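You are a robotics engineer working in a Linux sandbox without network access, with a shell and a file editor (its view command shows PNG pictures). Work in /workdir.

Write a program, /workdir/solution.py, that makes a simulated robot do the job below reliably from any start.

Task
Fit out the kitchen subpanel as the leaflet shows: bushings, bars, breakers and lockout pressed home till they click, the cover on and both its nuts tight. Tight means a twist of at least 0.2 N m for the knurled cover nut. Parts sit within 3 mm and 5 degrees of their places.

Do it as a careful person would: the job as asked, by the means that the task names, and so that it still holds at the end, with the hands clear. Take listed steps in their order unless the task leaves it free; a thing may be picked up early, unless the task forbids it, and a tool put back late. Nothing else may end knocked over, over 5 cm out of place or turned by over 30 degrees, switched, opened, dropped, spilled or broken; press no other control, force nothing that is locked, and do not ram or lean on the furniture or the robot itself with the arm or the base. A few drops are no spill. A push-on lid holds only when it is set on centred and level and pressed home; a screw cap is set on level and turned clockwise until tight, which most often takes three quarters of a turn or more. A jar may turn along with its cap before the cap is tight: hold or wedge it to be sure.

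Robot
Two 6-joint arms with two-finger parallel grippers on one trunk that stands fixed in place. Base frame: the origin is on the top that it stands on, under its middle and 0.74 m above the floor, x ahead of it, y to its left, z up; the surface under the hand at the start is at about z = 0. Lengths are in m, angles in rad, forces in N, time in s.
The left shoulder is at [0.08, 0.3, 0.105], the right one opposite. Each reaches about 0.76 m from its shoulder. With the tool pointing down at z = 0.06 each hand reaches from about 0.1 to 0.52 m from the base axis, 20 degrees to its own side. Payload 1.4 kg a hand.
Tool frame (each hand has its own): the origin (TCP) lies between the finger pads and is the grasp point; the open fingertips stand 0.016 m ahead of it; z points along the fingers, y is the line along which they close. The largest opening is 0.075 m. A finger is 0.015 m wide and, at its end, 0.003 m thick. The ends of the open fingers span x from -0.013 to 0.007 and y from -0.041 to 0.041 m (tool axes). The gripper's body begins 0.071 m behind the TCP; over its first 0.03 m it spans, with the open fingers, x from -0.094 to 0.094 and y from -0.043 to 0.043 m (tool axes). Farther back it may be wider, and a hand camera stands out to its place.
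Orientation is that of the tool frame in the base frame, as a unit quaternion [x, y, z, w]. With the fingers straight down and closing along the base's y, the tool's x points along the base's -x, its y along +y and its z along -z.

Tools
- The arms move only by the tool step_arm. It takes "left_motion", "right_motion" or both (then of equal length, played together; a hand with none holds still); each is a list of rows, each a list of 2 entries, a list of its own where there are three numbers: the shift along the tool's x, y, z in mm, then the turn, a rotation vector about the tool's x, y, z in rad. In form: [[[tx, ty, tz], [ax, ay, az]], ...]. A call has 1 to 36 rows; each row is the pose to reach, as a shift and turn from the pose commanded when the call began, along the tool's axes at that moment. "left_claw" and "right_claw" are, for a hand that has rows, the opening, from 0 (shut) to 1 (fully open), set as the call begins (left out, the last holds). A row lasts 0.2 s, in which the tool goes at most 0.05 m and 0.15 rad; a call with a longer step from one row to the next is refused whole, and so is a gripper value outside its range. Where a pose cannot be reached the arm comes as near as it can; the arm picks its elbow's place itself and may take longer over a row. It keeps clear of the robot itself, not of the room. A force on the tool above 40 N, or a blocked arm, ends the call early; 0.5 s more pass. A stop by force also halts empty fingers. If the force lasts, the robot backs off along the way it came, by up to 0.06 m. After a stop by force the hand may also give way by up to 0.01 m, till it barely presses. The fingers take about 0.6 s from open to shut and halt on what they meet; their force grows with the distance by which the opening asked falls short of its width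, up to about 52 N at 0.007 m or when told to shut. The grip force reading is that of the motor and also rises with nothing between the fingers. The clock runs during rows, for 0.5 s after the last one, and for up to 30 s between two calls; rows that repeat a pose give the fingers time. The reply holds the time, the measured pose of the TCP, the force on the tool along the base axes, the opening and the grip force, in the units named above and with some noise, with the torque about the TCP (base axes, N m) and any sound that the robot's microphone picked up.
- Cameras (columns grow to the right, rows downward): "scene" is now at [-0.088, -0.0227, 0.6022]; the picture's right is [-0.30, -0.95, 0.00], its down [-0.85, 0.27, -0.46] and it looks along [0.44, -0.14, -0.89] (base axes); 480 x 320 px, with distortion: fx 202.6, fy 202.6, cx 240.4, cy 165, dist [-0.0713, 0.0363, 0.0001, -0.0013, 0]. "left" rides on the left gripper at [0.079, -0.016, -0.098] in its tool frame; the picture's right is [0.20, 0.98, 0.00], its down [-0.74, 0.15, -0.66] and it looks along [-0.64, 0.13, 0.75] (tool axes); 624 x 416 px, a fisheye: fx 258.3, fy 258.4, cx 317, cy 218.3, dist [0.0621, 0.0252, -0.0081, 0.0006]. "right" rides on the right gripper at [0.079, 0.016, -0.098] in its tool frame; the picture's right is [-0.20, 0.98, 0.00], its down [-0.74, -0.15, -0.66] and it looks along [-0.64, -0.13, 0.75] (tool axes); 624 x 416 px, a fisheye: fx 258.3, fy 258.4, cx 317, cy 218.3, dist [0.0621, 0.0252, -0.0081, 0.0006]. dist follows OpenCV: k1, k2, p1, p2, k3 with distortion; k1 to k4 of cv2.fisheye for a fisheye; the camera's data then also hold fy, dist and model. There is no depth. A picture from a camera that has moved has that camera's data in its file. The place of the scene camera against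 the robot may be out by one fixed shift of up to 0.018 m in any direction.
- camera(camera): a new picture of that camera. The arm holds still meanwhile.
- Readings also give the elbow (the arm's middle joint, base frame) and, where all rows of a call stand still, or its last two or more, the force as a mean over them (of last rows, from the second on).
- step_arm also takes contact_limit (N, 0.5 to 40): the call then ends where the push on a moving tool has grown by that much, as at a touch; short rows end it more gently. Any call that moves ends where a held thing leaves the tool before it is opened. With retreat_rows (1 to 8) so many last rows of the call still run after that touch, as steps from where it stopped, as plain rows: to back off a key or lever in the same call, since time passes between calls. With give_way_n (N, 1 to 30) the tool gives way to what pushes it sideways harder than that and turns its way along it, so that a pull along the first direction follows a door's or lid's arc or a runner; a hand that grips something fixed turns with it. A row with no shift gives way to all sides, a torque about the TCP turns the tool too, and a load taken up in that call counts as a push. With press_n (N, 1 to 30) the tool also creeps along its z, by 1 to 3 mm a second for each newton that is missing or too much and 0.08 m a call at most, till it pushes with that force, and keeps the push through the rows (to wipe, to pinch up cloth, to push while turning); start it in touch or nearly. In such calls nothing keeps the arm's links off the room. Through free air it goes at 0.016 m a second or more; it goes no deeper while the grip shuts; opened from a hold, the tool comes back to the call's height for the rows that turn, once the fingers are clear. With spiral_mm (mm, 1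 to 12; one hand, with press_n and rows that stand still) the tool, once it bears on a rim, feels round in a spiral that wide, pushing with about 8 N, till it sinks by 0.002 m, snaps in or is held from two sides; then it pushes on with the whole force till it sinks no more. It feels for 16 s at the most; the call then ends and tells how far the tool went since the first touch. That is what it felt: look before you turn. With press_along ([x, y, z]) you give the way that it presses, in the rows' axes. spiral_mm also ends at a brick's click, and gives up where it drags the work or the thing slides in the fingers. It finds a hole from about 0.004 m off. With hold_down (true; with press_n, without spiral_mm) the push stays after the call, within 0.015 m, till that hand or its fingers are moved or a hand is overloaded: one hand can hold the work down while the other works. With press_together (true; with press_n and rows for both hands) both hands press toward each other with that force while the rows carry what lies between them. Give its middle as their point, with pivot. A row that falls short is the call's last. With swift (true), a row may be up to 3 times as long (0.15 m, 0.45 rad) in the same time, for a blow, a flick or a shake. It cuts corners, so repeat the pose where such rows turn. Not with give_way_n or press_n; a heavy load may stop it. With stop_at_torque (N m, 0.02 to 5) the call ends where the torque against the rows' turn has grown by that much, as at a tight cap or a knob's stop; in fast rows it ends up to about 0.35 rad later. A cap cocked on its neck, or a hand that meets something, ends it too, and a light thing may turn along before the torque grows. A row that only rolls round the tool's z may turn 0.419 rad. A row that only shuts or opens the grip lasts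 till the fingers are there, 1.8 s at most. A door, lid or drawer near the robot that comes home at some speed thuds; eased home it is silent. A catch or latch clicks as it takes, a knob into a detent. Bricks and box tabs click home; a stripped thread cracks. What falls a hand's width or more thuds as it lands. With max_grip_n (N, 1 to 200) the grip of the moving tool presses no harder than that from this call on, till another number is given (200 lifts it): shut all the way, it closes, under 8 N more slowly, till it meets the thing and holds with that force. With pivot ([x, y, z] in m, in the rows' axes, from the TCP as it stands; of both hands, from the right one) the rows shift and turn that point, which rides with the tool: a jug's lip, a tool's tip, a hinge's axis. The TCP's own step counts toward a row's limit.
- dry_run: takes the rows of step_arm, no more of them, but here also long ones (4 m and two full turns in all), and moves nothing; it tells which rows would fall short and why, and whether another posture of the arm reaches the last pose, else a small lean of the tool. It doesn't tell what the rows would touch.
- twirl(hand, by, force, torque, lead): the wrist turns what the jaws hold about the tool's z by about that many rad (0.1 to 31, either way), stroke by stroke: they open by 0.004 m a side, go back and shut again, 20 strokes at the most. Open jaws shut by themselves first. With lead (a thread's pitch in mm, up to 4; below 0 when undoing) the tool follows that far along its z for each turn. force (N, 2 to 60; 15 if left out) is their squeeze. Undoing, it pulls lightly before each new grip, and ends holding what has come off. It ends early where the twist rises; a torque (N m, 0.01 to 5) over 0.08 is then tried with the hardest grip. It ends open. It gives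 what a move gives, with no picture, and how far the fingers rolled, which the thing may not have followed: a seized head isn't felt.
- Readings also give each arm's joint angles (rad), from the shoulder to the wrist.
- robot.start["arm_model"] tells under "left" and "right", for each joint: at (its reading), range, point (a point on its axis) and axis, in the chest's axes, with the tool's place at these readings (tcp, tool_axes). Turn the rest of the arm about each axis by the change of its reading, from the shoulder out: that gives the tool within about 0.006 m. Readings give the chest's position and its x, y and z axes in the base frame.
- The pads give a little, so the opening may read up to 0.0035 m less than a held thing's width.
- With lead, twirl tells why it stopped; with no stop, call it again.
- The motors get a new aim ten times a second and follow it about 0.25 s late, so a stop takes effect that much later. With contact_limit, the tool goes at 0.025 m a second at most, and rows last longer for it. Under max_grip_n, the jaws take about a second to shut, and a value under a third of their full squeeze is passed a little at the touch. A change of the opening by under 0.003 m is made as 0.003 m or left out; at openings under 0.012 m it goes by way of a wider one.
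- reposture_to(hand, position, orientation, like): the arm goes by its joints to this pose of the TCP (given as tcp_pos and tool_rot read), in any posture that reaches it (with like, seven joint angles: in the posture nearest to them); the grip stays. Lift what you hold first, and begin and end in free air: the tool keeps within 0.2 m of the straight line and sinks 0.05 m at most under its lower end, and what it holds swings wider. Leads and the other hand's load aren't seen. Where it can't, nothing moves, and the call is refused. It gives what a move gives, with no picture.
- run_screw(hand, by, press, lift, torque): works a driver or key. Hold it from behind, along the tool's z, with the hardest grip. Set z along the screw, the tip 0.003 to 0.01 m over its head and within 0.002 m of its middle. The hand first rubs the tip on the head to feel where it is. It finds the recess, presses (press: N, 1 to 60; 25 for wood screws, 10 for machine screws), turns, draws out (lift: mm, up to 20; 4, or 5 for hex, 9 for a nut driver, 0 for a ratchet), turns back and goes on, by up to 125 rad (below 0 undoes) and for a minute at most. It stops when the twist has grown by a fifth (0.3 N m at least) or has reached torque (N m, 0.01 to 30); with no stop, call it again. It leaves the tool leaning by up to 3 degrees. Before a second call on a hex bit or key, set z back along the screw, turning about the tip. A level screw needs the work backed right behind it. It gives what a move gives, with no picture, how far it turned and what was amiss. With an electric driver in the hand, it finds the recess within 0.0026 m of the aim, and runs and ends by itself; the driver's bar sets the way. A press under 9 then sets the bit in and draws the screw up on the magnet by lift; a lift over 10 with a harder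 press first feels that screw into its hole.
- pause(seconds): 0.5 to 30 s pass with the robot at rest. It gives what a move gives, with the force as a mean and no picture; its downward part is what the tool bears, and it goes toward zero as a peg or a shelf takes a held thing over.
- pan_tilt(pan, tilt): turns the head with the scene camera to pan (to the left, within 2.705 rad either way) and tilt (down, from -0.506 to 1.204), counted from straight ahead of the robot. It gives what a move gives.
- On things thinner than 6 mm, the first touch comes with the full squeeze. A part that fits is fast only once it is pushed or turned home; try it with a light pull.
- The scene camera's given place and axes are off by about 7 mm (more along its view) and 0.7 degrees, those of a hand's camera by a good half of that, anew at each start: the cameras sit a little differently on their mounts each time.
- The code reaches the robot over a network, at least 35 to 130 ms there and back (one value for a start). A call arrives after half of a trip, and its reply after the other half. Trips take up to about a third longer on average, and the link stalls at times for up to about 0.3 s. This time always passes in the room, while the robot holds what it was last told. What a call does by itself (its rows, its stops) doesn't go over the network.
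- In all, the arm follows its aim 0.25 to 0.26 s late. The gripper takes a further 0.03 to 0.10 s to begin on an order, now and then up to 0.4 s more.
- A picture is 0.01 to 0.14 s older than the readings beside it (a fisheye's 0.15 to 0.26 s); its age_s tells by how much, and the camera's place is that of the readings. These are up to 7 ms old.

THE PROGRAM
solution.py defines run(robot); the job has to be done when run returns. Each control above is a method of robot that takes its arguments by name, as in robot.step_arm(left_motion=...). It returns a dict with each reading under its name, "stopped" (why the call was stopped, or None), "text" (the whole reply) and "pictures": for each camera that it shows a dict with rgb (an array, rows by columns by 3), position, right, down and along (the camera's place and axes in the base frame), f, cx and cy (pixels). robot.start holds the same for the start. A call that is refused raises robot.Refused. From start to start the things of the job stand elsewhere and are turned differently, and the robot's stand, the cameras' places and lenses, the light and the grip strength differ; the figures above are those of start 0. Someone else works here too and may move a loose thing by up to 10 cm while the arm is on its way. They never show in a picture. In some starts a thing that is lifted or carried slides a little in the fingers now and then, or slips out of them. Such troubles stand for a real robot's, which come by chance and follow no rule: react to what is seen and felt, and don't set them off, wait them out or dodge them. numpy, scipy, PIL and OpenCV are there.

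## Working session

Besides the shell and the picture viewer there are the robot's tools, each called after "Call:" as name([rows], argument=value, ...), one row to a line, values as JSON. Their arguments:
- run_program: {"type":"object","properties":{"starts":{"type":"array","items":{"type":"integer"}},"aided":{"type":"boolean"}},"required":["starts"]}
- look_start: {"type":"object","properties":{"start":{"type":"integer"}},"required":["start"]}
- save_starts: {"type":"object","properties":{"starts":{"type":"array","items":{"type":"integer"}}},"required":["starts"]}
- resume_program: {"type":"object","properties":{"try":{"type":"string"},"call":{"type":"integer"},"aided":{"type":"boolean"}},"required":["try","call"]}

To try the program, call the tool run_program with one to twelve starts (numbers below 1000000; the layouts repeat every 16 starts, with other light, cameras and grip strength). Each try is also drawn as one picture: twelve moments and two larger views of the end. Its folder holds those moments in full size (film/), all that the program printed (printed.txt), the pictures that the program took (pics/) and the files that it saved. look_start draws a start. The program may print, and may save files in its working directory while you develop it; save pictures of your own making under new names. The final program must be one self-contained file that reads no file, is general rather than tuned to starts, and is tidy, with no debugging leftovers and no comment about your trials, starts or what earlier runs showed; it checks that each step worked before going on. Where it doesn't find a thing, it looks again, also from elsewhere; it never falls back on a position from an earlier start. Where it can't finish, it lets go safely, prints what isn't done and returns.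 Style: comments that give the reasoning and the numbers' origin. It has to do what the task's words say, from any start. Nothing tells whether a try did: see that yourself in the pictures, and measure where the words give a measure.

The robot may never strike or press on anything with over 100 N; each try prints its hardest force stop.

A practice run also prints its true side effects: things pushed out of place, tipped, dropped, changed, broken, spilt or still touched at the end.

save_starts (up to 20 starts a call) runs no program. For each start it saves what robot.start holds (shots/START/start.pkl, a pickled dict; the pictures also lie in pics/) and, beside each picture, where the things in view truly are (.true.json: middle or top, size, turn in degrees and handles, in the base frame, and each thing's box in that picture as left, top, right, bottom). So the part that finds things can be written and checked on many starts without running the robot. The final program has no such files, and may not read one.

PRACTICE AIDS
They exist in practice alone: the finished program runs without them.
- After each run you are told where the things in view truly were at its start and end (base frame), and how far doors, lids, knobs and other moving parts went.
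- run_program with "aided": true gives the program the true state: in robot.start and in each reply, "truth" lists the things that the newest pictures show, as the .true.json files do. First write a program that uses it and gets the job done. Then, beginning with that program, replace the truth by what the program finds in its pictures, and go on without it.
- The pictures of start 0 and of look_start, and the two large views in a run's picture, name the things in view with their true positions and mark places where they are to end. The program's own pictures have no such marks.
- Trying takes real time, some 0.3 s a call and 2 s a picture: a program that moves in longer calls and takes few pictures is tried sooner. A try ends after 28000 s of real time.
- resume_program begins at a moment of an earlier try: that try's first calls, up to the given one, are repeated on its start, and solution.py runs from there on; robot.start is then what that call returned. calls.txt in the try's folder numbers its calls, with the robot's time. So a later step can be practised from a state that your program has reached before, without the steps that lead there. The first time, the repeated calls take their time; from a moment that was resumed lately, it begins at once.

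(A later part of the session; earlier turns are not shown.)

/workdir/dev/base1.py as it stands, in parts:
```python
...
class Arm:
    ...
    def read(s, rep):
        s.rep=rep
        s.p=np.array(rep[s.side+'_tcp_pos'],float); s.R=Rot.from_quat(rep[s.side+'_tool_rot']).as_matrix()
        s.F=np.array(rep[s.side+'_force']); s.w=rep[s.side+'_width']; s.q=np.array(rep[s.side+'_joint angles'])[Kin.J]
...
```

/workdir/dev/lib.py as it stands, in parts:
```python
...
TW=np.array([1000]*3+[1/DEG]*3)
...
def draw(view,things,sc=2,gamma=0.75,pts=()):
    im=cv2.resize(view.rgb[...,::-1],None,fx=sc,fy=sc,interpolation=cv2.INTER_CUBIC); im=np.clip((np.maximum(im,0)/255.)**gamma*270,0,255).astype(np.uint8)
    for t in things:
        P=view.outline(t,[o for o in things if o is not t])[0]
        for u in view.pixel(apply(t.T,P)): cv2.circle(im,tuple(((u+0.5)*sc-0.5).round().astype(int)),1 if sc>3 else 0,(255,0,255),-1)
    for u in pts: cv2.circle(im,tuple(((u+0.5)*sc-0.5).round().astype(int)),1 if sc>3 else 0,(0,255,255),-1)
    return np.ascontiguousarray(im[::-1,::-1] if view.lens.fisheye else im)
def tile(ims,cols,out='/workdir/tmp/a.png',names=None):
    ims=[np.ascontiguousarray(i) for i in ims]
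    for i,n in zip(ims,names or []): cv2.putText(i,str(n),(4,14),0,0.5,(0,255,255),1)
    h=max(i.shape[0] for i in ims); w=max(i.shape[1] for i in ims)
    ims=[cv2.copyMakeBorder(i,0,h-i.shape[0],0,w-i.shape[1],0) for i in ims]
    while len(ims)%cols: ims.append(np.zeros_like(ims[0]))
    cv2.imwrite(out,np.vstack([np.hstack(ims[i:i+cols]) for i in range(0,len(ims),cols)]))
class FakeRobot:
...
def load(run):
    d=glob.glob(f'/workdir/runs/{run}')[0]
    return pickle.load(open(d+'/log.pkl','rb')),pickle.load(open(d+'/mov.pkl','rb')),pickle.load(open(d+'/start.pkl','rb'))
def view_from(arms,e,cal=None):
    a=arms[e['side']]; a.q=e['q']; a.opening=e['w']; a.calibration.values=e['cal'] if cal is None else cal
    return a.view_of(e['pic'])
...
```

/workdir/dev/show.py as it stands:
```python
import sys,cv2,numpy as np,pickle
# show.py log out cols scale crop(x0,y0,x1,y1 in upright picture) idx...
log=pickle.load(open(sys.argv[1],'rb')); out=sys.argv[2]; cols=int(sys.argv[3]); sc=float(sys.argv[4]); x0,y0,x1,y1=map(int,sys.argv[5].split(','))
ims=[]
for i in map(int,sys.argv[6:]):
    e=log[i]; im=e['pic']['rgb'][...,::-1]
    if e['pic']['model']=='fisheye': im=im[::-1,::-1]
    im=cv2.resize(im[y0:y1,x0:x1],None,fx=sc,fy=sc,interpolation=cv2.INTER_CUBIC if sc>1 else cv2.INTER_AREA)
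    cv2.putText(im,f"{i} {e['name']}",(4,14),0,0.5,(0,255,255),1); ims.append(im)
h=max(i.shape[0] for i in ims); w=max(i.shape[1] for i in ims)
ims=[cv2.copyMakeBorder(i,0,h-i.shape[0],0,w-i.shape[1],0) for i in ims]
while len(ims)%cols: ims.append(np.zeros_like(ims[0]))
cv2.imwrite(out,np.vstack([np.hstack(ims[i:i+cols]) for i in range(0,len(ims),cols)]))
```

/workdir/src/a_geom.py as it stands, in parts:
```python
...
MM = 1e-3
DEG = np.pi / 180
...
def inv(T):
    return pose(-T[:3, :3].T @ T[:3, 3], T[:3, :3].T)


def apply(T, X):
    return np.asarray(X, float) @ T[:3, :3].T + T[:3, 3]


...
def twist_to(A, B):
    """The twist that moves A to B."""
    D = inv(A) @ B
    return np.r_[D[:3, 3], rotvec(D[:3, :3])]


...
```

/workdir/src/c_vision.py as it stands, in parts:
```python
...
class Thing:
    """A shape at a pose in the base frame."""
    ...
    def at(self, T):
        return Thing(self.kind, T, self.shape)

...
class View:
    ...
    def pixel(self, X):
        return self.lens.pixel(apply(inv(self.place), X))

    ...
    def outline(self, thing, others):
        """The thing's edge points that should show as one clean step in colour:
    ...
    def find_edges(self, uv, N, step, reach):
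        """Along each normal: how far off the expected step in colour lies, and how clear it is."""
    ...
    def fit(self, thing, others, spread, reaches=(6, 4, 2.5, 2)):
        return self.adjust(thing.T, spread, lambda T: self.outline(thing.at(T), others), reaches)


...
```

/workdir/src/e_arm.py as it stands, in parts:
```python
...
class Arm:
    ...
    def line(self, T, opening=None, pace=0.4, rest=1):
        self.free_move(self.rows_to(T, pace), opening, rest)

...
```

```bash
cd /workdir; cut -c1-230 runs/008_start3/dev.txt | sed 's/  */ /g' | grep -v "    new" | head -150
```

```text
[0s p0 m0] right fingers 0.875
[7s p1 m2] first sight (0.76, array([ 10.84 , -36.811, -3.475, -2.845, 2.91 , 1.028]))
[12s p2 m3] box 0.52 743 [ 0.8 -1. -2. -0.4 0. 0.5]
[17s p3 m4] box 0.82 861 [-2. 1.1 1.4 0.1 -0. -0.5]
[17s p3 m4] left fingers 0.90625
[25s p4 m6] first sight None
[28s p5 m7] first sight (0.71, array([-17.047, -44.274, 22.498, -5.448, -4.669, -1.417]))
[33s p6 m8] box 0.73 836 [-0.7 -2.7 0.4 -0. -0.2 -0. ]
[36s p7 m9] box 0.57 515 [-6.4 6.5 4.1 1.3 -0.4 0.5]
[39s p8 m10] new ground [ 0.464 0.213 -0.003] 0
[39s p8 m10] new cover [ 0.284 0.169 -0.002] 12
[39s p8 m10] survey left [-1.1 1.49 -1.4 0.04 0.03 0.16] missing ['yellow', 'blue', 'bushing', 'lockout', 'white', 'main', 'neutral', 'nut']
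[45s p9 m11] new neutral [ 0.466 -0.02 -0.002] -34
[45s p9 m11] new nut [ 0.566 0.065 -0.006] 0
[45s p9 m11] new nut [ 0.662 0.017 -0.005] 0
[45s p9 m11] survey left [-0.27 0.88 -0.62 0.16 0.05 0.06] missing ['yellow', 'blue', 'bushing', 'lockout', 'white', 'main']
[48s p10 m12] see cover 0.42 0.98 284 0.24 [-3.8 -0.5 -0.2 0.7 0.2 -0.2]
[48s p10 m12] survey left [-0.28 0.99 -0.74 -0.13 0.03 0.07] missing ['yellow', 'blue', 'bushing', 'lockout', 'white', 'main']
[51s p11 m13] survey left [-0.4 2.05 -1.84 -0.06 0.03 0.19] missing ['yellow', 'blue', 'bushing', 'lockout', 'white', 'main']
[57s p12 m15] new yellow [ 0.496 -0.47 -0.002] 25
[57s p12 m15] new yellow [ 0.342 -0.59 0.002] 2
[57s p12 m15] new yellow [ 0.341 -0.517 0.002] 4
[57s p12 m15] new lockout [ 0.361 -0.692 0.002] -78
[57s p12 m15] new white [ 0.439 -0.595 0.001] -38
[57s p12 m15] survey right [-0.88 1.2 -1.1 0.03 -0.03 -0.01] missing ['blue', 'bushing', 'main']
[60s p13 m16] new blue [ 0.354 -0.441 -0. ] 0
[60s p13 m16] new blue [ 0.366 -0.385 -0.001] -25
[60s p13 m16] new bushing [ 0.257 -0.456 0. ] 0
[60s p13 m16] new bushing [ 0.188 -0.455 0.001] 0
[60s p13 m16] new bushing [ 0.186 -0.531 0.001] 0
[60s p13 m16] new main [ 0.487 -0.366 -0.002] -6
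[60s p13 m16] survey right [-0.87 1.43 -1.36 -0.13 -0.02 -0.02] missing ['bushing']
[64s p14 m17] see yellow 0.77 0.82 183 0.18 [ 2.2 1.1 3. -0.5 0.1 -0.2]
[64s p14 m17] see white 0.94 0.96 102 0.19 [ 0.4 0.1 1.7 -0.3 -0.4 -0.1]
[64s p14 m17] see yellow 0.72 0.84 187 0.21 [ 0. 0.7 5. -0.3 -0.1 -0. ]
[64s p14 m17] survey right [-0.64 0.94 -0.79 0.18 -0.03 -0. ] missing ['bushing']
[67s p15 m18] see yellow 0.36 0.97 79 0.32 [-2.1 -1.7 -3.5 -2. 0.4 -0.3]
[67s p15 m18] new bushing [ 0.212 -0.353 -0.002] 0
[67s p15 m18] survey right [-0.41 1.39 -1.32 -0.14 -0.02 -0.79] missing []
[67s p15 m18] ===== 0 bushing
[72s p16 m19] see bushing 0.92 1.0 64 0.2 [ 2.6 1. 1.8 -0.3 -1.1 -0. ]
[72s p16 m19] see blue 0.6 0.92 108 0.28 [ 3.5 2.5 -4.7 -0.8 -0.9 -179.9]
[72s p16 m19] pick bushing 78 [3.3 2.1 2.1 0. 0. 0. ] cost 0.45 [-1.08 1.43 -1.53 0.04 -0.02 0.05]
[74s p17 m20] see bushing 0.89 0.94 79 0.15 [ 1.1 -0.9 0.1 -0.4 -1.1 -0. ]
[74s p17 m20] see bushing 0.83 0.83 92 0.17 [ 0.9 -0.9 0.5 -0. -0.3 -0. ]
[74s p17 m20] see bushing 0.81 0.78 91 0.18 [ 1.9 -1.1 -0.3 -0.5 -0.2 0. ]
[74s p17 m20] see yellow 0.06 0.87 60 0.26 [ 6.9 -5.1 -3.2 -1.1 0.2 0.2]
[74s p17 m20] pick bushing 23 [ 0.9 -0.9 0.5 0. 0. 0. ] cost 0.45 [-1.07 1.39 -1.7 0.24 -0.02 0.05]
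[77s p17 m23] at grasp [ 0.1 -0.2 -0.2 -0. -0.1 -0.1] [0.3 0.3 0.2]
[79s p17 m24] gripped 28.4 30 [ 0.2 -0.1 0. 0. 0. -0.2] [ 0.2 -0.8 2.7]
[87s p18 m25] held 0.61 66 [ 0. -0.5 0.4 -0.3 1.1 0. ] 28.4
[87s p18 m25] box 0.56 449 [ 0.3 1.9 0.9 -0.1 -0.1 -0.1]
[87s p18 m25] align bushing 16 [-0.1 -1.8 1. -0.2 1. 0.1] [ 0.59 1.39 -1.7 0.25 -0.02 -1.08]
[88s p19 m26] held 0.64 66 [-0.4 -0.1 0.1 -0.2 1.9 0. ] 28.4
[88s p19 m26] box 0.55 439 [ 0.2 1.8 0.6 0. -0.3 -0.1]
[88s p19 m26] align bushing 16 [ 0.2 -0.2 0.3 -0.2 2. 0.2] [ 0.6 1.41 -1.73 0.27 -0.02 -1.09]
[94s p19 m31] press 5 [ 0.7 -0.1 1.6 0.2 -0.1 -0.2] [2.5 1.2 7.8] 28.1
[96s p19 m32] press 15 [ 0.4 0.8 0.6 0.5 -0.1 -0.2] [ 2.9 -1.1 16.4] 28.1
[97s p19 m33] press 22 [ 0.3 0.9 -0.2 0.6 -0.3 -0.2] [ 2.4 -3.7 22.9] 28.1
[99s p19 m34] press 30 [-3. 0.4 -4.2 0.8 0.2 -0.2] [ 4.1 -3.1 30.9] 28.1
[103s p21 m36] box 0.7 535 [ 0.2 1.3 1.1 -0.1 -0.3 -0.1]
[103s p21 m36] check 0.72 90 [ 1. -0.3 0.4 0.4 0.3 0. ]
[103s p21 m36] ===== 1 bushing
[107s p22 m37] see bushing 0.87 0.91 88 0.21 [-0.9 2.8 -0.7 -0.2 -0.1 0. ]
[107s p22 m37] new yellow [ 0.344 -0.589 -0.002] 2
[107s p22 m37] pick bushing 78 [-1. 2.9 -0.3 0. 0. 0. ] cost 0.34 [-0.71 1.46 -1.56 0.04 -0.02 -0.07]
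[110s p23 m38] see bushing 0.86 0.87 89 0.16 [ 1.3 -0.4 -0.1 -0.3 0.2 0. ]
[110s p23 m38] see bushing 0.8 0.8 93 0.17 [ 1.3 -0.6 -0.1 -0.3 -0.2 -0. ]
[110s p23 m38] see blue 0.51 0.63 158 0.2 [ 2.3 -0.7 -0.8 -0.4 0.3 -0.2]
[110s p23 m38] see blue 0.67 0.8 221 0.2 [ 2.1 0.6 -0.4 -0.5 -0.2 -0.1]
[110s p23 m38] see yellow 0.37 0.95 57 0.33 [ 2. -1.9 0.1 -0.3 0.3 0.5]
[110s p23 m38] pick bushing 23 [ 1.3 -0.6 -0.1 0. 0. 0. ] cost 0.34 [-0.7 1.43 -1.75 0.25 -0.02 -0.07]
[114s p23 m41] at grasp [ 0. -0. 0.2 -0.1 0.1 -0.1] [-0.4 -0.2 1.9]
[115s p23 m42] gripped 27.1 30 [ 0.2 -0.2 0.3 -0.1 0.1 -0. ] [-1.1 0. 0.5]
[122s p24 m43] held 0.72 57 [ 0.1 -0.7 0.3 -0.7 0.8 0. ] 27.1
[122s p24 m43] box 0.62 738 [ 0. 0.2 0.1 -0.1 0.3 0.1]
[122s p24 m43] align bushing 16 [-1.1 -1.2 2.3 -0.7 0.5 -0.1] [ 0.55 1.43 -1.74 0.25 -0.02 0.01]
[124s p25 m46] held 0.55 55 [-0.4 0.7 0.7 1. 0.3 -0. ] 27.1
[124s p25 m46] box 0.62 720 [ 0.1 0. 0.1 -0.1 0.3 0.2]
[124s p25 m46] align bushing 16 [-0.6 1.2 1.1 1.1 0.3 0.1] [ 0.54 1.42 -1.75 0.25 -0. 0.02]
[130s p25 m51] press 5 [ 0.3 -0.2 2.9 -0.2 0.2 0. ] [2. 0.5 1.5] 27.1
[132s p25 m52] press 15 [-0.4 -0.2 0.2 -0.3 0.1 -0.2] [ 5.1 2.3 16.9] 27.1
[134s p25 m53] press 22 [-0.7 0.5 -0.6 -0.2 0.2 -0.2] [ 3. 3. 22.3] 27.1
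[135s p25 m54] press 30 [-2.6 1.4 -3.2 -0.1 0.5 -0.3] [ 3.5 3.5 28. ] 27.1
[137s p26 m55] note right None ['heard: snap']
[139s p27 m56] box 0.73 849 [-0. -1.8 0.3 -0.3 0.3 -0. ]
[139s p27 m56] check 0.78 74 [ 0.5 0.7 -1.3 0.2 0.3 0. ]
[139s p27 m56] ===== 6 main
[143s p28 m57] see blue 0.25 0.68 71 0.17 [-2.3 -1.5 2.6 1.2 0.7 -0.6]
[143s p28 m57] see main 0.8 0.86 251 0.19 [-1.9 -2.2 0.9 -0.2 0.2 0.3]
[143s p28 m57] see blue 0.59 0.73 92 0.2 [-2.7 0.1 4.6 0.4 0. 0.5]
[143s p28 m57] see yellow 0.45 0.69 97 0.25 [ 5.4 5.2 -2. -0.8 -2.2 178.5]
[143s p28 m57] pick main 47 [-1.9 -2.2 0.9 0. 0. 0.3] cost 0.15 [-0.16 0.8 -0.6 -0.16 -0.02 0.07]
[148s p28 m61] at grasp [ 0. 0.2 -0.5 -0.1 -0.2 -0.2] [-7.8 0.5 -1.1]
[150s p28 m62] gripped 52.5 52.6 [-0.2 0.6 -0.5 -0.1 -0.2 -0.2] [ 4.9 -1. 3.9]
[155s p29 m63] held 0.75 194 [ 0.1 -0.1 -0.1 -0.1 0.3 -0. ] 52.5
[155s p29 m63] box 0.7 655 [-0.2 -0.2 1. 0.2 0.1 -0.1]
[155s p29 m63] align main 50 [-0.1 -1.7 -0.4 -0.3 -0. 0. ] [ 0.49 1.09 -0.96 -0.09 -0.07 -0.45]
[161s p30 m69] held 0.72 198 [ 0.1 0.1 0. 0.1 -0.1 0. ] 52.5
[161s p30 m69] box 0.7 669 [ 0.2 -0.1 1.3 0.3 -0. -0. ]
[161s p30 m69] align main 16 [-0.6 -0.3 -0.6 0.1 0.2 -0. ] [ 0.49 1.09 -1.11 0.04 -0.07 -0.46]
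[165s p30 m71] press 5 [ 0.8 0.4 -0.4 0.3 -0.4 0. ] [5.3 2.7 2.2] 52.5
[166s p30 m72] press 15 [ 0.6 0.4 -2.2 0.7 -0.9 0. ] [ 3. 2.2 13.6] 52.5
[168s p30 m73] note right None ['heard: snap']
[168s p30 m73] press 22 [ 1.8 0.4 -3.6 0.6 -1.4 -0.1] [ 4.3 3.4 18.8] 52.5
[170s p30 m74] press 30 [ 0.3 -0.6 -5.9 0.5 -1.3 -0.2] [ 3.6 4.5 28.5] 52.8
[173s p32 m76] box 0.72 756 [ 0.7 -0.5 0.9 0. -0. -0.1]
[173s p32 m76] check 0.8 173 [ 0.8 0.2 -0.4 0.3 -0.4 -0.2]
[173s p32 m76] ===== 7 yellow
[179s p33 m77] see yellow 0.8 0.91 159 0.2 [-0.5 2.9 1.5 -0. 0.4 -0.9]
[179s p33 m77] see yellow 0.7 0.8 228 0.21 [ 1.7 -1.9 0.7 -1.3 -1.4 178.5]
[179s p33 m77] new blue [ 0.368 -0.384 -0.001] -26
[179s p33 m77] pick yellow 32 [-0.5 2.9 1.5 0. 0. -0.9] cost 0.29 [-0.76 0.94 -0.84 -0.16 -0.02 0.81]
[182s p33 m79] at grasp [ 0.2 -0.1 -0.4 -0.3 0. -0.3] [ 1.6 -2.5 1.5]
[184s p33 m80] gripped 11.6 11.4 [ 1.8 -0.2 -1.7 -0.1 0.2 0.1] [ 3.4 -3.3 5. ]
[191s p34 m81] held 0.82 96 [ 2.5 0.3 0.4 0.1 0.5 -0.7] 11.6
[191s p34 m81] box 0.76 931 [-0.8 0.9 -0.5 -0.1 0.2 -0.1]
[191s p34 m81] align yellow 62 [ 2.3 -1.3 1.4 2.1 -3.5 -0.6] [ 0.38 1.19 -1.01 -0.17 -0.02 -0.35]
[196s p35 m85] held 0.64 107 [-3.5 0.3 2.1 0. 2.5 -0.1] 11.6
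[196s p35 m85] box 0.75 935 [-0.6 -0.8 0. -0.2 0.3 -0.1]
[196s p35 m85] align yellow 16 [-3.8 1.6 2.2 0.1 2.2 0.1] [ 0.39 1.12 -1.11 -0.07 -0.03 -0.35]
[200s p36 m90] held 0.64 106 [-4.7 0.2 1.1 0.3 4.1 -0.2] 11.6
[200s p36 m90] box 0.72 940 [-0.3 0.1 0. -0.2 0.1 0.1]
[200s p36 m90] align yellow 16 [-4.6 -1.4 2.2 0.1 4.1 -0.3] [ 0.4 1.16 -1.16 -0.02 -0.05 -0.35]
[202s p37 m93] held 0.6 105 [-4.1 0.3 0.9 0.4 3.4 -0.1] 11.6
[202s p37 m93] box 0.7 913 [ 0.3 1. -0.1 0. 0. 0. ]
[202s p37 m93] align yellow 16 [-4.8 -0. 1.3 0.3 3.4 -0.2] [ 0.41 1.23 -1.25 0.08 -0.08 -0.36]
[204s p38 m95] held 0.59 108 [ 6.8 -0.1 -0.6 -0. -5.9 0.2] 11.6
[204s p38 m95] box 0.72 890 [ 0.4 0.4 0.1 -0. -0. 0.1]
[204s p38 m95] align yellow 16 [ 7.2 0.2 -0.1 -0.1 -5.9 0.2] [ 0.43 1.27 -1.32 0.15 -0.11 -0.37]
[210s p38 m99] press 5 [-0.8 -0.2 11.6 0.2 -0.2 -0.1] [3.8 1.7 5.5] 11.6
[212s p38 m100] press 15 [-6.9 -0.6 5.5 0.3 0.9 -0.4] [ 0.9 1.2 10.3] 11.6
[213s p38 m101] press 22 [-6.7 -0.3 4.4 0.6 0.4 -0.5] [ 1.8 1.1 21.6] 11.6
[215s p38 m102] press 30 [-8.3 -1.3 1.7 0.6 0.4 -0.6] [ 0.5 1.9 26.9] 11.6
[218s p40 m104] box 0.7 1003 [-0. -0.4 -0.3 -0.3 0.1 -0. ]
[218s p40 m104] check 0.71 111 [ 1.9 -0.1 7.3 -0. -6.5 -0.3]
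[218s p40 m104] ===== 8 blue
[221s p41 m105] see blue 0.74 0.86 137 0.2 [-0.2 -2.1 -0.4 0.1 0.1 1.9]
[221s p41 m105] pick blue 32 [-0.2 -2.1 -0.4 0. 0. 1.9] cost 0.22 [-0.3 1.26 -1.31 -0. -0.03 -0.15]
[226s p41 m110] at grasp [-0.7 0.5 0.4 0.1 0. -0.2] [-3.8 1.1 -0.8]
[228s p41 m111] gripped 24.1 11.4 [-0.6 0.3 0.3 0.1 -0.1 -0.1] [ 3.2 -1.1 1.7]
[231s p41 m113] TROUBLE the fingers missed the blue
[231s p41 m113] ===== 16 lockout
[237s p42 m114] see white 0.89 0.95 120 0.2 [-0.5 2.6 0.9 -0.3 -0.3 -0.3]
[237s p42 m114] pick lockout 83 [-0.9 2.7 3.1 0. 0. -0.5] cost 0.36 [-1.02 0.79 -0.6 -0.16 -0.02 -1.9 ]
[239s p43 m115] see white 0.84 0.93 98 0.15 [-0.7 2.5 -1. -0.6 0.1 0.3]
[239s p43 m115] see lockout 0.92 0.95 44 0.17 [-0.9 1.7 -1.3 0.1 0.1 0.2]
[239s p43 m115] see blue 0.51 0.64 142 0.29 [ 1.1 0.3 1.1 -0.4 0.4 0.4]
[239s p43 m115] pick lockout 27 [-0.9 1.7 -1.3 0. 0. 0.2] cost 0.36 [-1.01 0.69 -0.61 -0.14 -0.02 -1.92]
[243s p43 m118] at grasp [ 0.1 0.7 -0.2 0. -0.1 -0. ] [ 0.2 -0.3 0.5]
```

```bash
cd /workdir && grep -E "=====|press|note|check|TROUBLE|gripped" runs/008_start7/dev.txt | sed 's/  */ /g' | cut -c1-150;  tail -12 runs/008_start3/dev.txt | sed 's/  */ /g'| cut -c1-150; python dev/show.py runs/008_start3/log.pkl tmp/a.png 3 1.5 120,60,520,340 18 19 24 25 28 30 33 35 38
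```

```text
[62s p12 m15] ===== 0 bushing
[78s p14 m21] gripped 28.6 30 [ 0.6 -0. 0.5 0.2 0.1 -0.2] [-2.1 -0.4 2.2]
[92s p16 m26] press 5 [-0.1 1.1 1. 1. 0.4 -0.1] [ 0.9 -0.8 6.4] 28.6
[94s p16 m27] note right None ['heard: snap']
[94s p16 m27] press 15 [-0.7 1.2 -1. 1.2 0.2 -0.1] [ 2.9 0.3 16.7] 28.6
[95s p16 m28] press 22 [-0.8 1.5 -1.4 1.3 0.3 -0.2] [ 4.2 -3.2 21. ] 28.6
[97s p16 m29] press 30 [-4.1 2.1 -5.6 1.6 1. -0.2] [ 6. -2.5 32.6] 28.6
[101s p18 m31] check 0.91 77 [ 0.1 -0. 0.3 0.9 -0.1 0. ]
[101s p18 m31] ===== 1 bushing
[114s p20 m37] gripped 28.6 30 [ 0.5 0.1 -0.2 0. 0.1 -0.1] [-2.1 3.7 0. ]
[126s p21 m42] press 5 [ 0.2 -0.7 1.7 -0.1 0. -0. ] [-1.1 0.4 0.3] 29.5
[128s p21 m43] press 15 [-0.3 -1.2 -1.2 -0.1 -0.1 -0.1] [ 0.7 -0.4 14.7] 26.8
[129s p21 m44] press 22 [-0. -0.8 -1.8 0. -0.1 -0.1] [ 2.4 1.5 22.4] 26.8
[131s p21 m45] press 30 [-1.6 1.6 -4.1 0.5 0.2 -0.1] [ 3.2 2. 28.6] 26.8
[135s p23 m47] check 0.76 82 [ 0.5 0.6 1.6 0.9 -0.3 0. ]
[135s p23 m47] ===== 6 main
[158s p27 m55] gripped 52.7 52.6 [ 0.7 -0. 1.3 -0.1 0.1 0.2] [0.3 0.5 0.7]
[180s p31 m72] press 5 [ 0.7 0.2 -0.9 0.1 -0.6 0. ] [2.4 1.2 3.3] 52.7
[181s p31 m73] press 15 [ 0.7 -0.1 -2.4 0.4 -0.9 0. ] [ 4.6 1.3 16. ] 52.7
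[183s p31 m74] note right None ['heard: snap']
[183s p31 m74] press 22 [ 1.7 -0. -4.1 0.2 -1.1 -0.2] [ 6.7 4.7 21.6] 52.7
[185s p31 m75] press 30 [ 0.5 -1.1 -6.4 0.1 -1.1 -0.3] [ 5.8 5.8 28.2] 52.7
[188s p33 m77] check 0.73 175 [ 0.5 -0. -0.3 -0.1 -0.3 -0.4]
[188s p33 m77] ===== 7 yellow
[198s p34 m82] gripped 23.9 11.4 [-0.6 0.1 -0.2 -0.1 0.1 -0.2] [ 0.1 -0.7 0.2]
[202s p34 m84] TROUBLE the fingers missed the yellow
[202s p34 m84] ===== 8 blue
[210s p35 m90] gripped 11.3 11.4 [-0.1 0.5 -0.3 -0.1 0.1 0.4] [-4. 2.8 0.3]
[236s p40 m112] press 5 [ 0.8 0.4 5.1 -0. -0. -0.1] [-2.3 -0.9 1.4] 11.0
[237s p40 m113] press 15 [ 4. -0.5 3.6 0. -1. -0.2] [-2.8 -0.6 12.2] 11.0
[239s p40 m114] press 22 [ 4. -0.4 1.5 0.1 -1.2 -0.2] [-5. -1.6 21. ] 11.0
[241s p40 m115] press 30 [ 2. -1.1 -2.9 0.1 -1.1 -0.1] [-5.2 -0.7 31.4] 11.0
[244s p42 m117] check 0.46 125 [ 1.8 -0.8 1.7 0. 2.2 -3.7]
[244s p42 m117] ===== 16 lockout
[256s p44 m123] gripped 15.5 16 [-0.9 -0.5 0. -0.1 -0.2 -0.1] [-0.5 1.9 0.6]
[276s p46 m134] press 5 [ 0.4 -0.2 1.2 0.2 -0.4 0.1] [2.2 2.6 6.7] 15.5
[277s p46 m135] note right None ['heard: snap']
[277s p46 m135] press 15 [ 1. -0.9 -1. 0.2 -0.8 0.2] [ 2.7 3.4 15.3] 15.5
[279s p46 m136] press 22 [ 0.9 -0.9 -1.8 0.2 -0.8 0.2] [ 0.1 3.6 21.5] 15.5
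[281s p46 m137] press 30 [-0.5 -1.7 -5.9 0. -0.7 0.2] [ 1.3 5. 28.3] 15.5
[284s p48 m139] check 0.74 58 [ 0.6 -0. 0.1 0. -0.3 0.5]
[260s p45 m123] held 1.0 23 [-0. 0.1 0.1 0. 0.2 -0.1] 15.5
[260s p45 m123] box 0.64 678 [-1.1 -0.6 1.1 -0.6 0.1 0.1]
[260s p45 m123] align lockout 17 [-0.5 -0.5 0.7 0.1 0.1 0.1] [ 0.63 1.07 -1.02 -0.13 -0.03 0.97]
[265s p45 m127] press 5 [-0.6 1.2 1.5 -0.2 0.7 0.1] [4.7 2.7 6.7] 15.5
[266s p45 m128] note right None ['heard: snap']
[266s p45 m128] press 15 [-1. 1.6 -0.1 -0.2 1.2 0.1] [ 4.2 4.3 14.8] 15.5
[268s p45 m129] press 22 [-1.2 2. -1.5 -0.5 1.8 0.2] [ 2.6 4. 22. ] 15.5
[270s p45 m130] press 30 [ 0.1 3. -5.1 -0.4 1.7 0.2] [ 2.3 6.2 29.4] 15.5
[271s p46 m131] note right stopped in row 2 (right hand): the force on the tool passed its limit at 40 N (the readings are from after the stop); the c
[272s p46 m132] note right None ['stops so far: 1, the hardest at 40 N']
[272s p47 m132] box 0.61 685 [-0.6 -1.3 0.7 -0.5 0.1 -0.2]
[272s p47 m132] check 0.78 54 [ 0.4 -0.6 0.5 -0.1 0.4 0.2]
```

View /workdir/tmp/a.png

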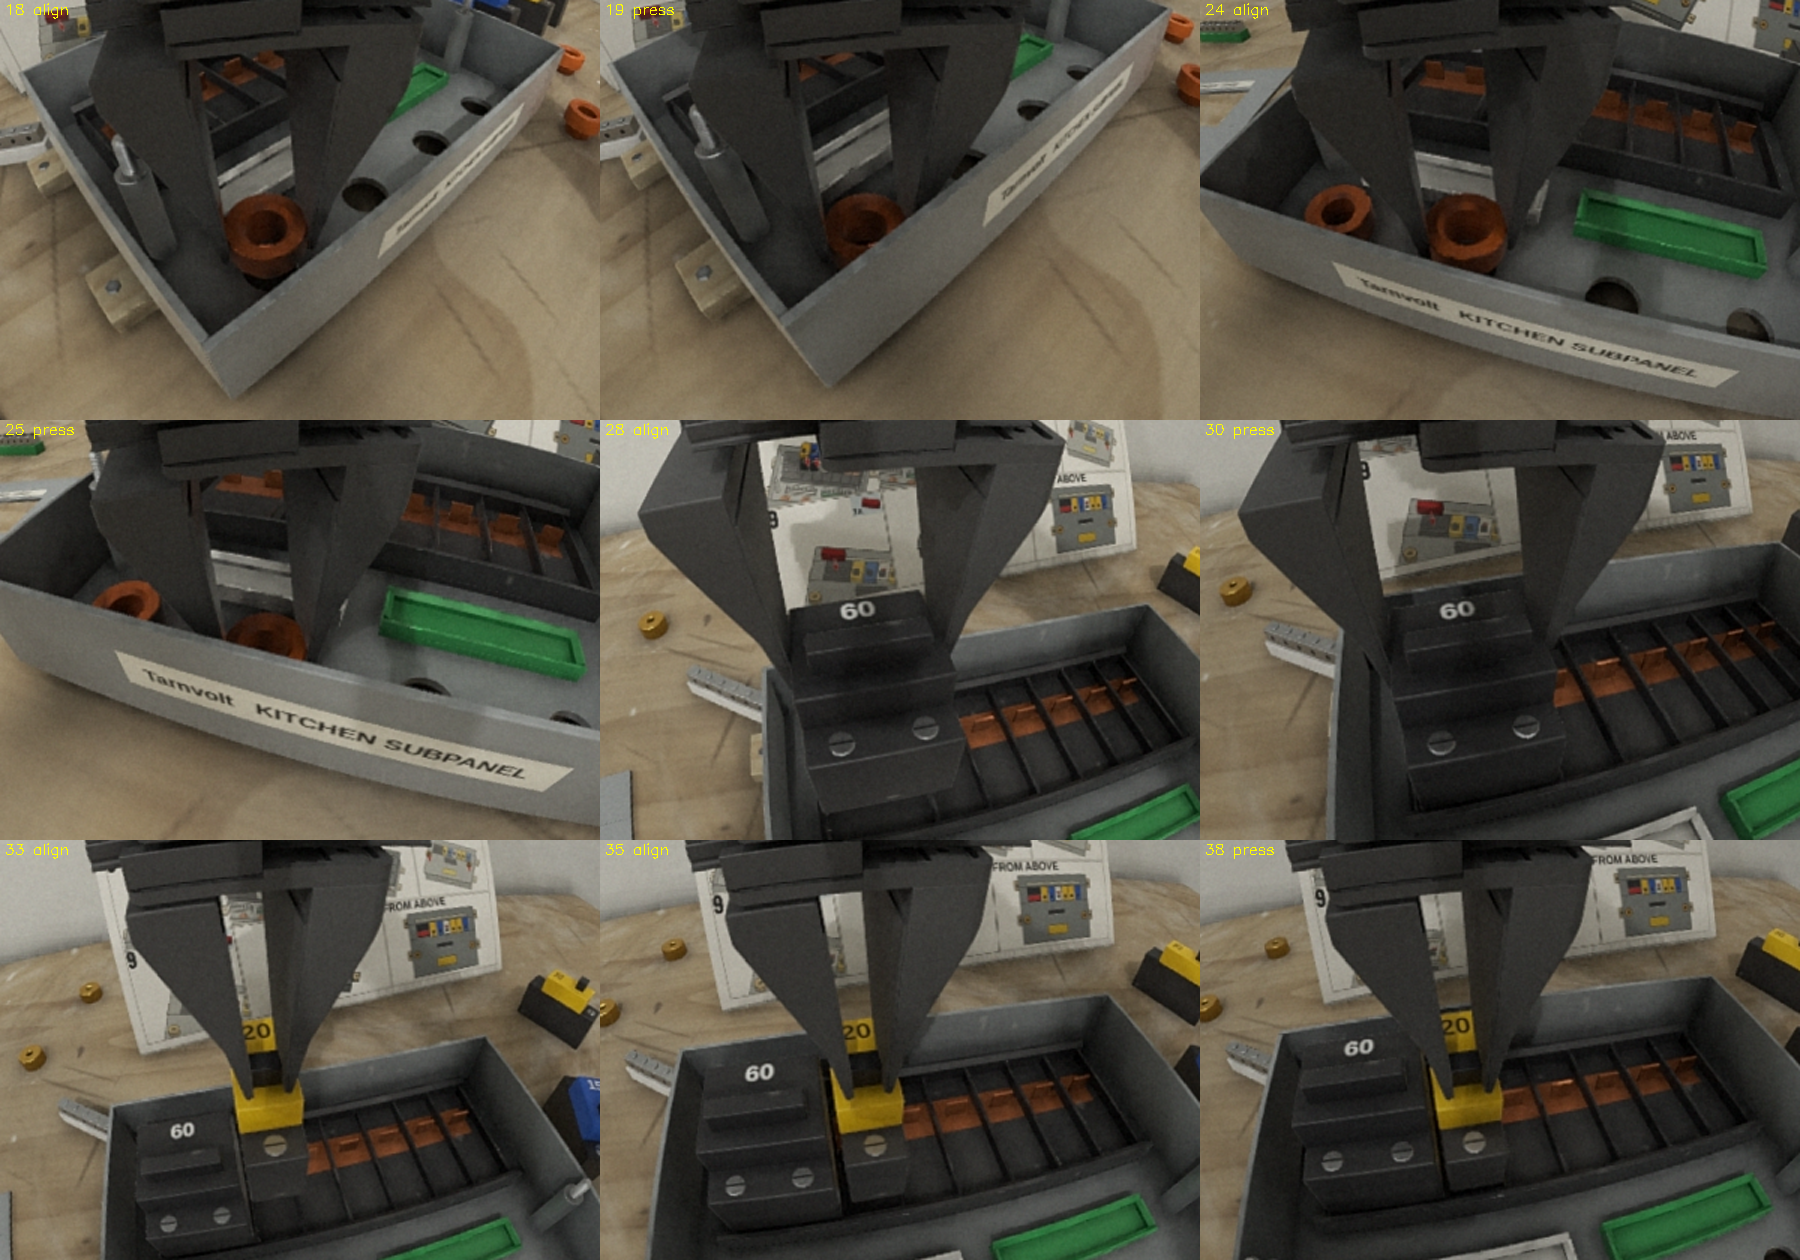

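```bash
cd /workdir && cat > dev/t10.py <<'EOF'
exec(open('/workdir/dev/lib.py').read())
ims=[]
for run,i in [a.split(':') for a in sys.argv[1:]]:
    log,mov,st=load(run); arms={k:Arm(FakeRobot(st),k) for k in ('left','right')}
    e=log[int(i)]; v=view_from(arms,e); a=arms[e['side']]; held=Thing(*e['held'])
    box=Thing('box',e['things'][0][1]); t=held.at(a.T@held.T)
    spread=np.abs(np.kron(np.eye(2),held.T[:3,:3].T))@np.r_[np.array([3,1,3])*MM,np.array([1,3,1])*DEG]
    f=v.fit(t,[box],spread,(10,6,4,2,2)); print(f.share,f.count,twist_to(t.T,f.T)*TW, np.sqrt(np.diag(np.linalg.inv(f.information+np.eye(6))))*TW)
    for T in (t.T,f.T):
        sc=5; im=draw(v,[],sc,0.55)[::-1,::-1].copy(); P,N,step,w=v.outline(t.at(T),[box]); uv=v.pixel(apply(T,P)); off,cl=v.find_edges(uv,N,step,4)
        m=cv2.resize(v.free,None,fx=sc,fy=sc,interpolation=cv2.INTER_NEAREST); im[(m-cv2.erode(m,np.ones((3,3))))>0]=(255,255,0)
        for u,n,o,c in zip(uv,N,off,cl):
            p=tuple(((u+0.5)*sc-0.5).round().astype(int)); cv2.circle(im,p,2,(255,0,255),-1)
            if c>0.25: cv2.line(im,p,tuple(((u+o*n+0.5)*sc-0.5).round().astype(int)),(0,255,0),1)
        c=(v.pixel(t.middle)*sc).astype(int); ims.append(im[max(0,c[1]-360):c[1]+360,c[0]-225:c[0]+225][::-1,::-1])
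tile(ims,4)
EOF
python dev/t10.py 008_start3:33 008_start7:35
```

```text
0.7352941176470589 102 [ 2.747  0.396  0.291  0.201  0.333 -0.746] [0.548 1.548 0.509 1.358 0.467 1.127]
0.711340206185567 97 [-3.135  0.254 -1.138 -0.174  1.221 -0.068] [0.429 1.197 1.068 1.092 0.535 0.954]
```

View /workdir/tmp/a.png

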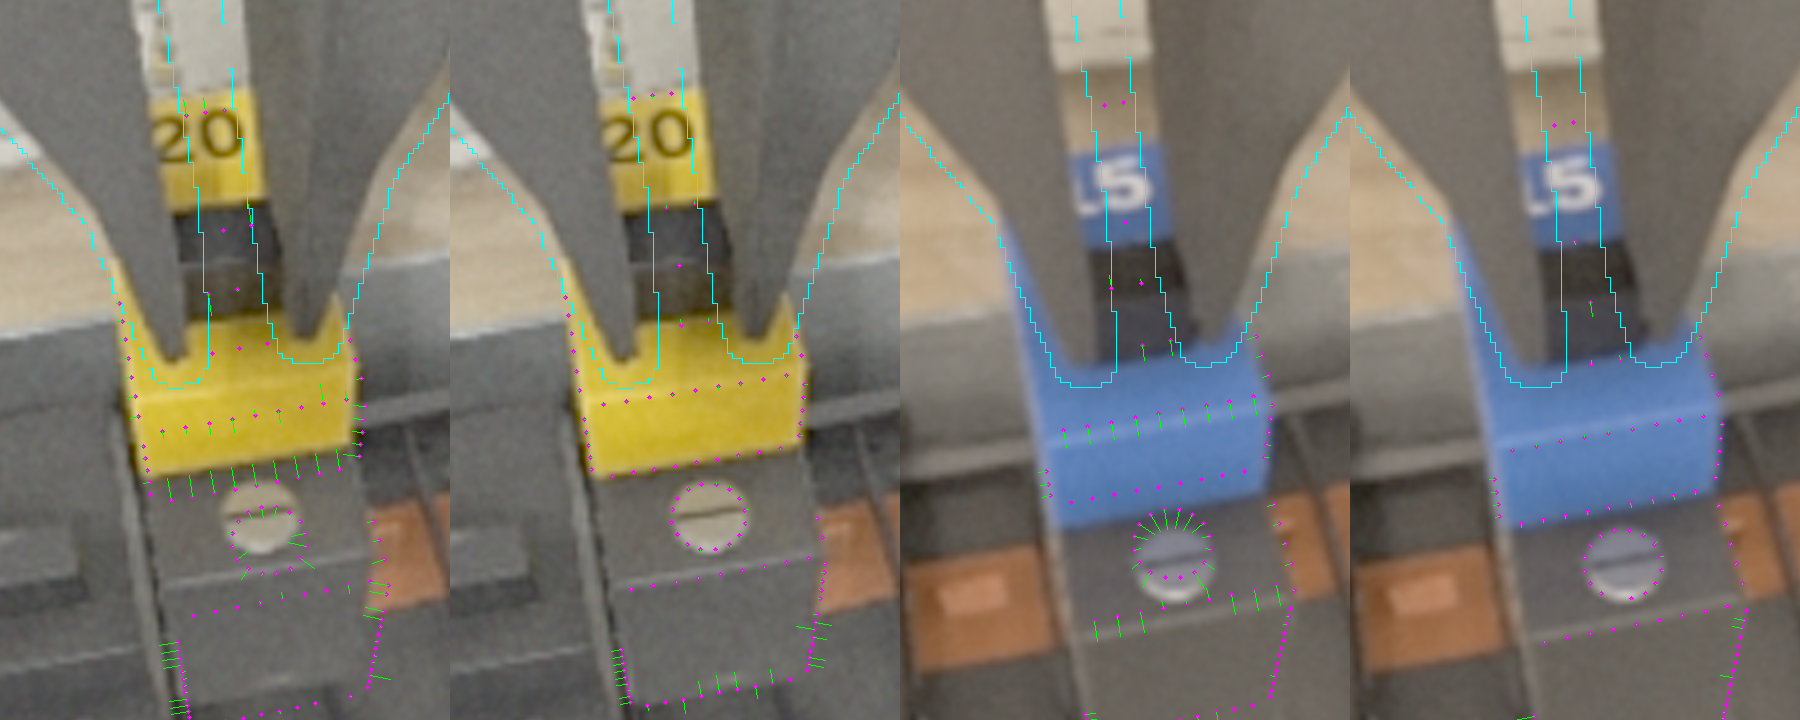

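```bash
cd /workdir && sed -n '/===== 7 yellow/,/===== 16/p' runs/008_start7/dev.txt | sed 's/  */ /g' | grep -v " box " | cut -c1-130; python dev/show.py runs/008_start7/log.pkl tmp/a.png 8 2 250,130,365,330 33 34 35 36 37 38 39 40; python dev/show.py runs/008_start3/log.pkl tmp/b.png 8 2 250,130,365,330 32 33 34 35 36 37 38 40; python -c "
import cv2,numpy as np
cv2.imwrite('/workdir/tmp/a.png',np.vstack([cv2.imread('/workdir/tmp/a.png'),cv2.imread('/workdir/tmp/b.png')]))"
```

```text
[188s p33 m77] ===== 7 yellow
[193s p34 m78] see blue 0.54 0.59 112 0.17 [ 1.9 0.6 -0.7 0.1 -0.1 -0.3]
[193s p34 m78] see yellow 0.64 0.82 88 0.19 [ 0.6 1.7 -0.7 -0.8 0.9 -0.4]
[193s p34 m78] see yellow 0.68 0.75 122 0.19 [-0.4 -3.6 1. 0.3 0.6 -0.3]
[193s p34 m78] see yellow 0.75 0.8 219 0.2 [-0.2 2.7 0.4 -0.6 0.9 0.1]
[193s p34 m78] pick yellow 32 [-0.4 -3.6 1. 0. 0. -0.3] cost 0.25 [-0.33 0.79 -0.58 -0.15 -0.02 0.4 ]
[197s p34 m81] at grasp [ 0.3 -0. 0.1 -0.1 0.1 0. ] [ 4.2 -1.4 1.4]
[198s p34 m82] gripped 23.9 11.4 [-0.6 0.1 -0.2 -0.1 0.1 -0.2] [ 0.1 -0.7 0.2]
[202s p34 m84] TROUBLE the fingers missed the yellow
[202s p34 m84] ===== 8 blue
[204s p35 m85] see blue 0.65 0.7 238 0.19 [ 0.8 -5. -0.5 -1. 0.5 0.2]
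[204s p35 m85] see blue 0.7 0.77 133 0.2 [-0.9 -0.4 0.7 0.1 0.3 -0.6]
[204s p35 m85] see yellow 0.69 0.77 238 0.2 [-0.2 0.6 1.7 -0.8 0.3 0.6]
[204s p35 m85] see yellow 0.17 0.73 95 0.24 [ 1.9 -1.7 -1.1 -0.5 0.4 -0.5]
[204s p35 m85] see yellow 0.22 1.0 47 0.25 [ 2.6 -1.9 0.4 -0.8 0.1 -0.5]
[204s p35 m85] pick blue 32 [-0.9 -0.4 0.7 0. 0. -0.6] cost 0.07 [-0.46 1.14 -1.13 0.02 -0.03 0.39]
[208s p35 m89] at grasp [-0. 0.3 -0.7 0. 0. 0.6] [ 0.3 -0.2 1.2]
[210s p35 m90] gripped 11.3 11.4 [-0.1 0.5 -0.3 -0.1 0.1 0.4] [-4. 2.8 0.3]
[216s p36 m91] held 0.71 97 [-3.1 0.3 -1.1 -0.2 1.2 -0.1] 11.0
[216s p36 m91] align blue 62 [-3.2 0.2 1.4 0.4 0.8 -0.1] [ 0.33 1.21 -1.03 -0.15 -0.03 -0.32]
[224s p37 m100] held 0.61 93 [-5.7 0.2 -1.2 -0.1 6.3 0.2] 11.0
[224s p37 m100] align blue 16 [-5.5 -0.7 -0.9 -0.6 6.3 0.2] [ 0.34 1.23 -1.24 0.05 -0.04 -0.33]
[226s p38 m102] held 0.61 112 [-3.7 -0. 1.7 -0.3 2.7 -0.2] 11.0
[226s p38 m102] align blue 16 [-4.2 -0.8 0.9 -0.3 2.8 -0.1] [ 0.35 1.34 -1.38 0.18 -0.07 -0.34]
[228s p39 m105] held 0.51 107 [-4.3 0.5 -1.4 0.5 4.6 -0.3] 11.0
[228s p39 m105] align blue 16 [-4. 1.2 -1.4 0.4 4.4 -0.4] [ 0.36 1.38 -1.43 0.24 -0.08 -0.35]
[230s p40 m107] held 0.48 88 [-3. 0.7 -3.8 1.2 4.9 -0.5] 11.0
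[230s p40 m107] align blue 16 [-3.5 0.8 -3.9 1.2 4.8 -0.6] [ 0.38 1.46 -1.52 0.32 -0.12 -0.35]
[236s p40 m112] press 5 [ 0.8 0.4 5.1 -0. -0. -0.1] [-2.3 -0.9 1.4] 11.0
[237s p40 m113] press 15 [ 4. -0.5 3.6 0. -1. -0.2] [-2.8 -0.6 12.2] 11.0
[239s p40 m114] press 22 [ 4. -0.4 1.5 0.1 -1.2 -0.2] [-5. -1.6 21. ] 11.0
[241s p40 m115] press 30 [ 2. -1.1 -2.9 0.1 -1.1 -0.1] [-5.2 -0.7 31.4] 11.0
[244s p42 m117] check 0.46 125 [ 1.8 -0.8 1.7 0. 2.2 -3.7]
[244s p42 m117] ===== 16 lockout
```

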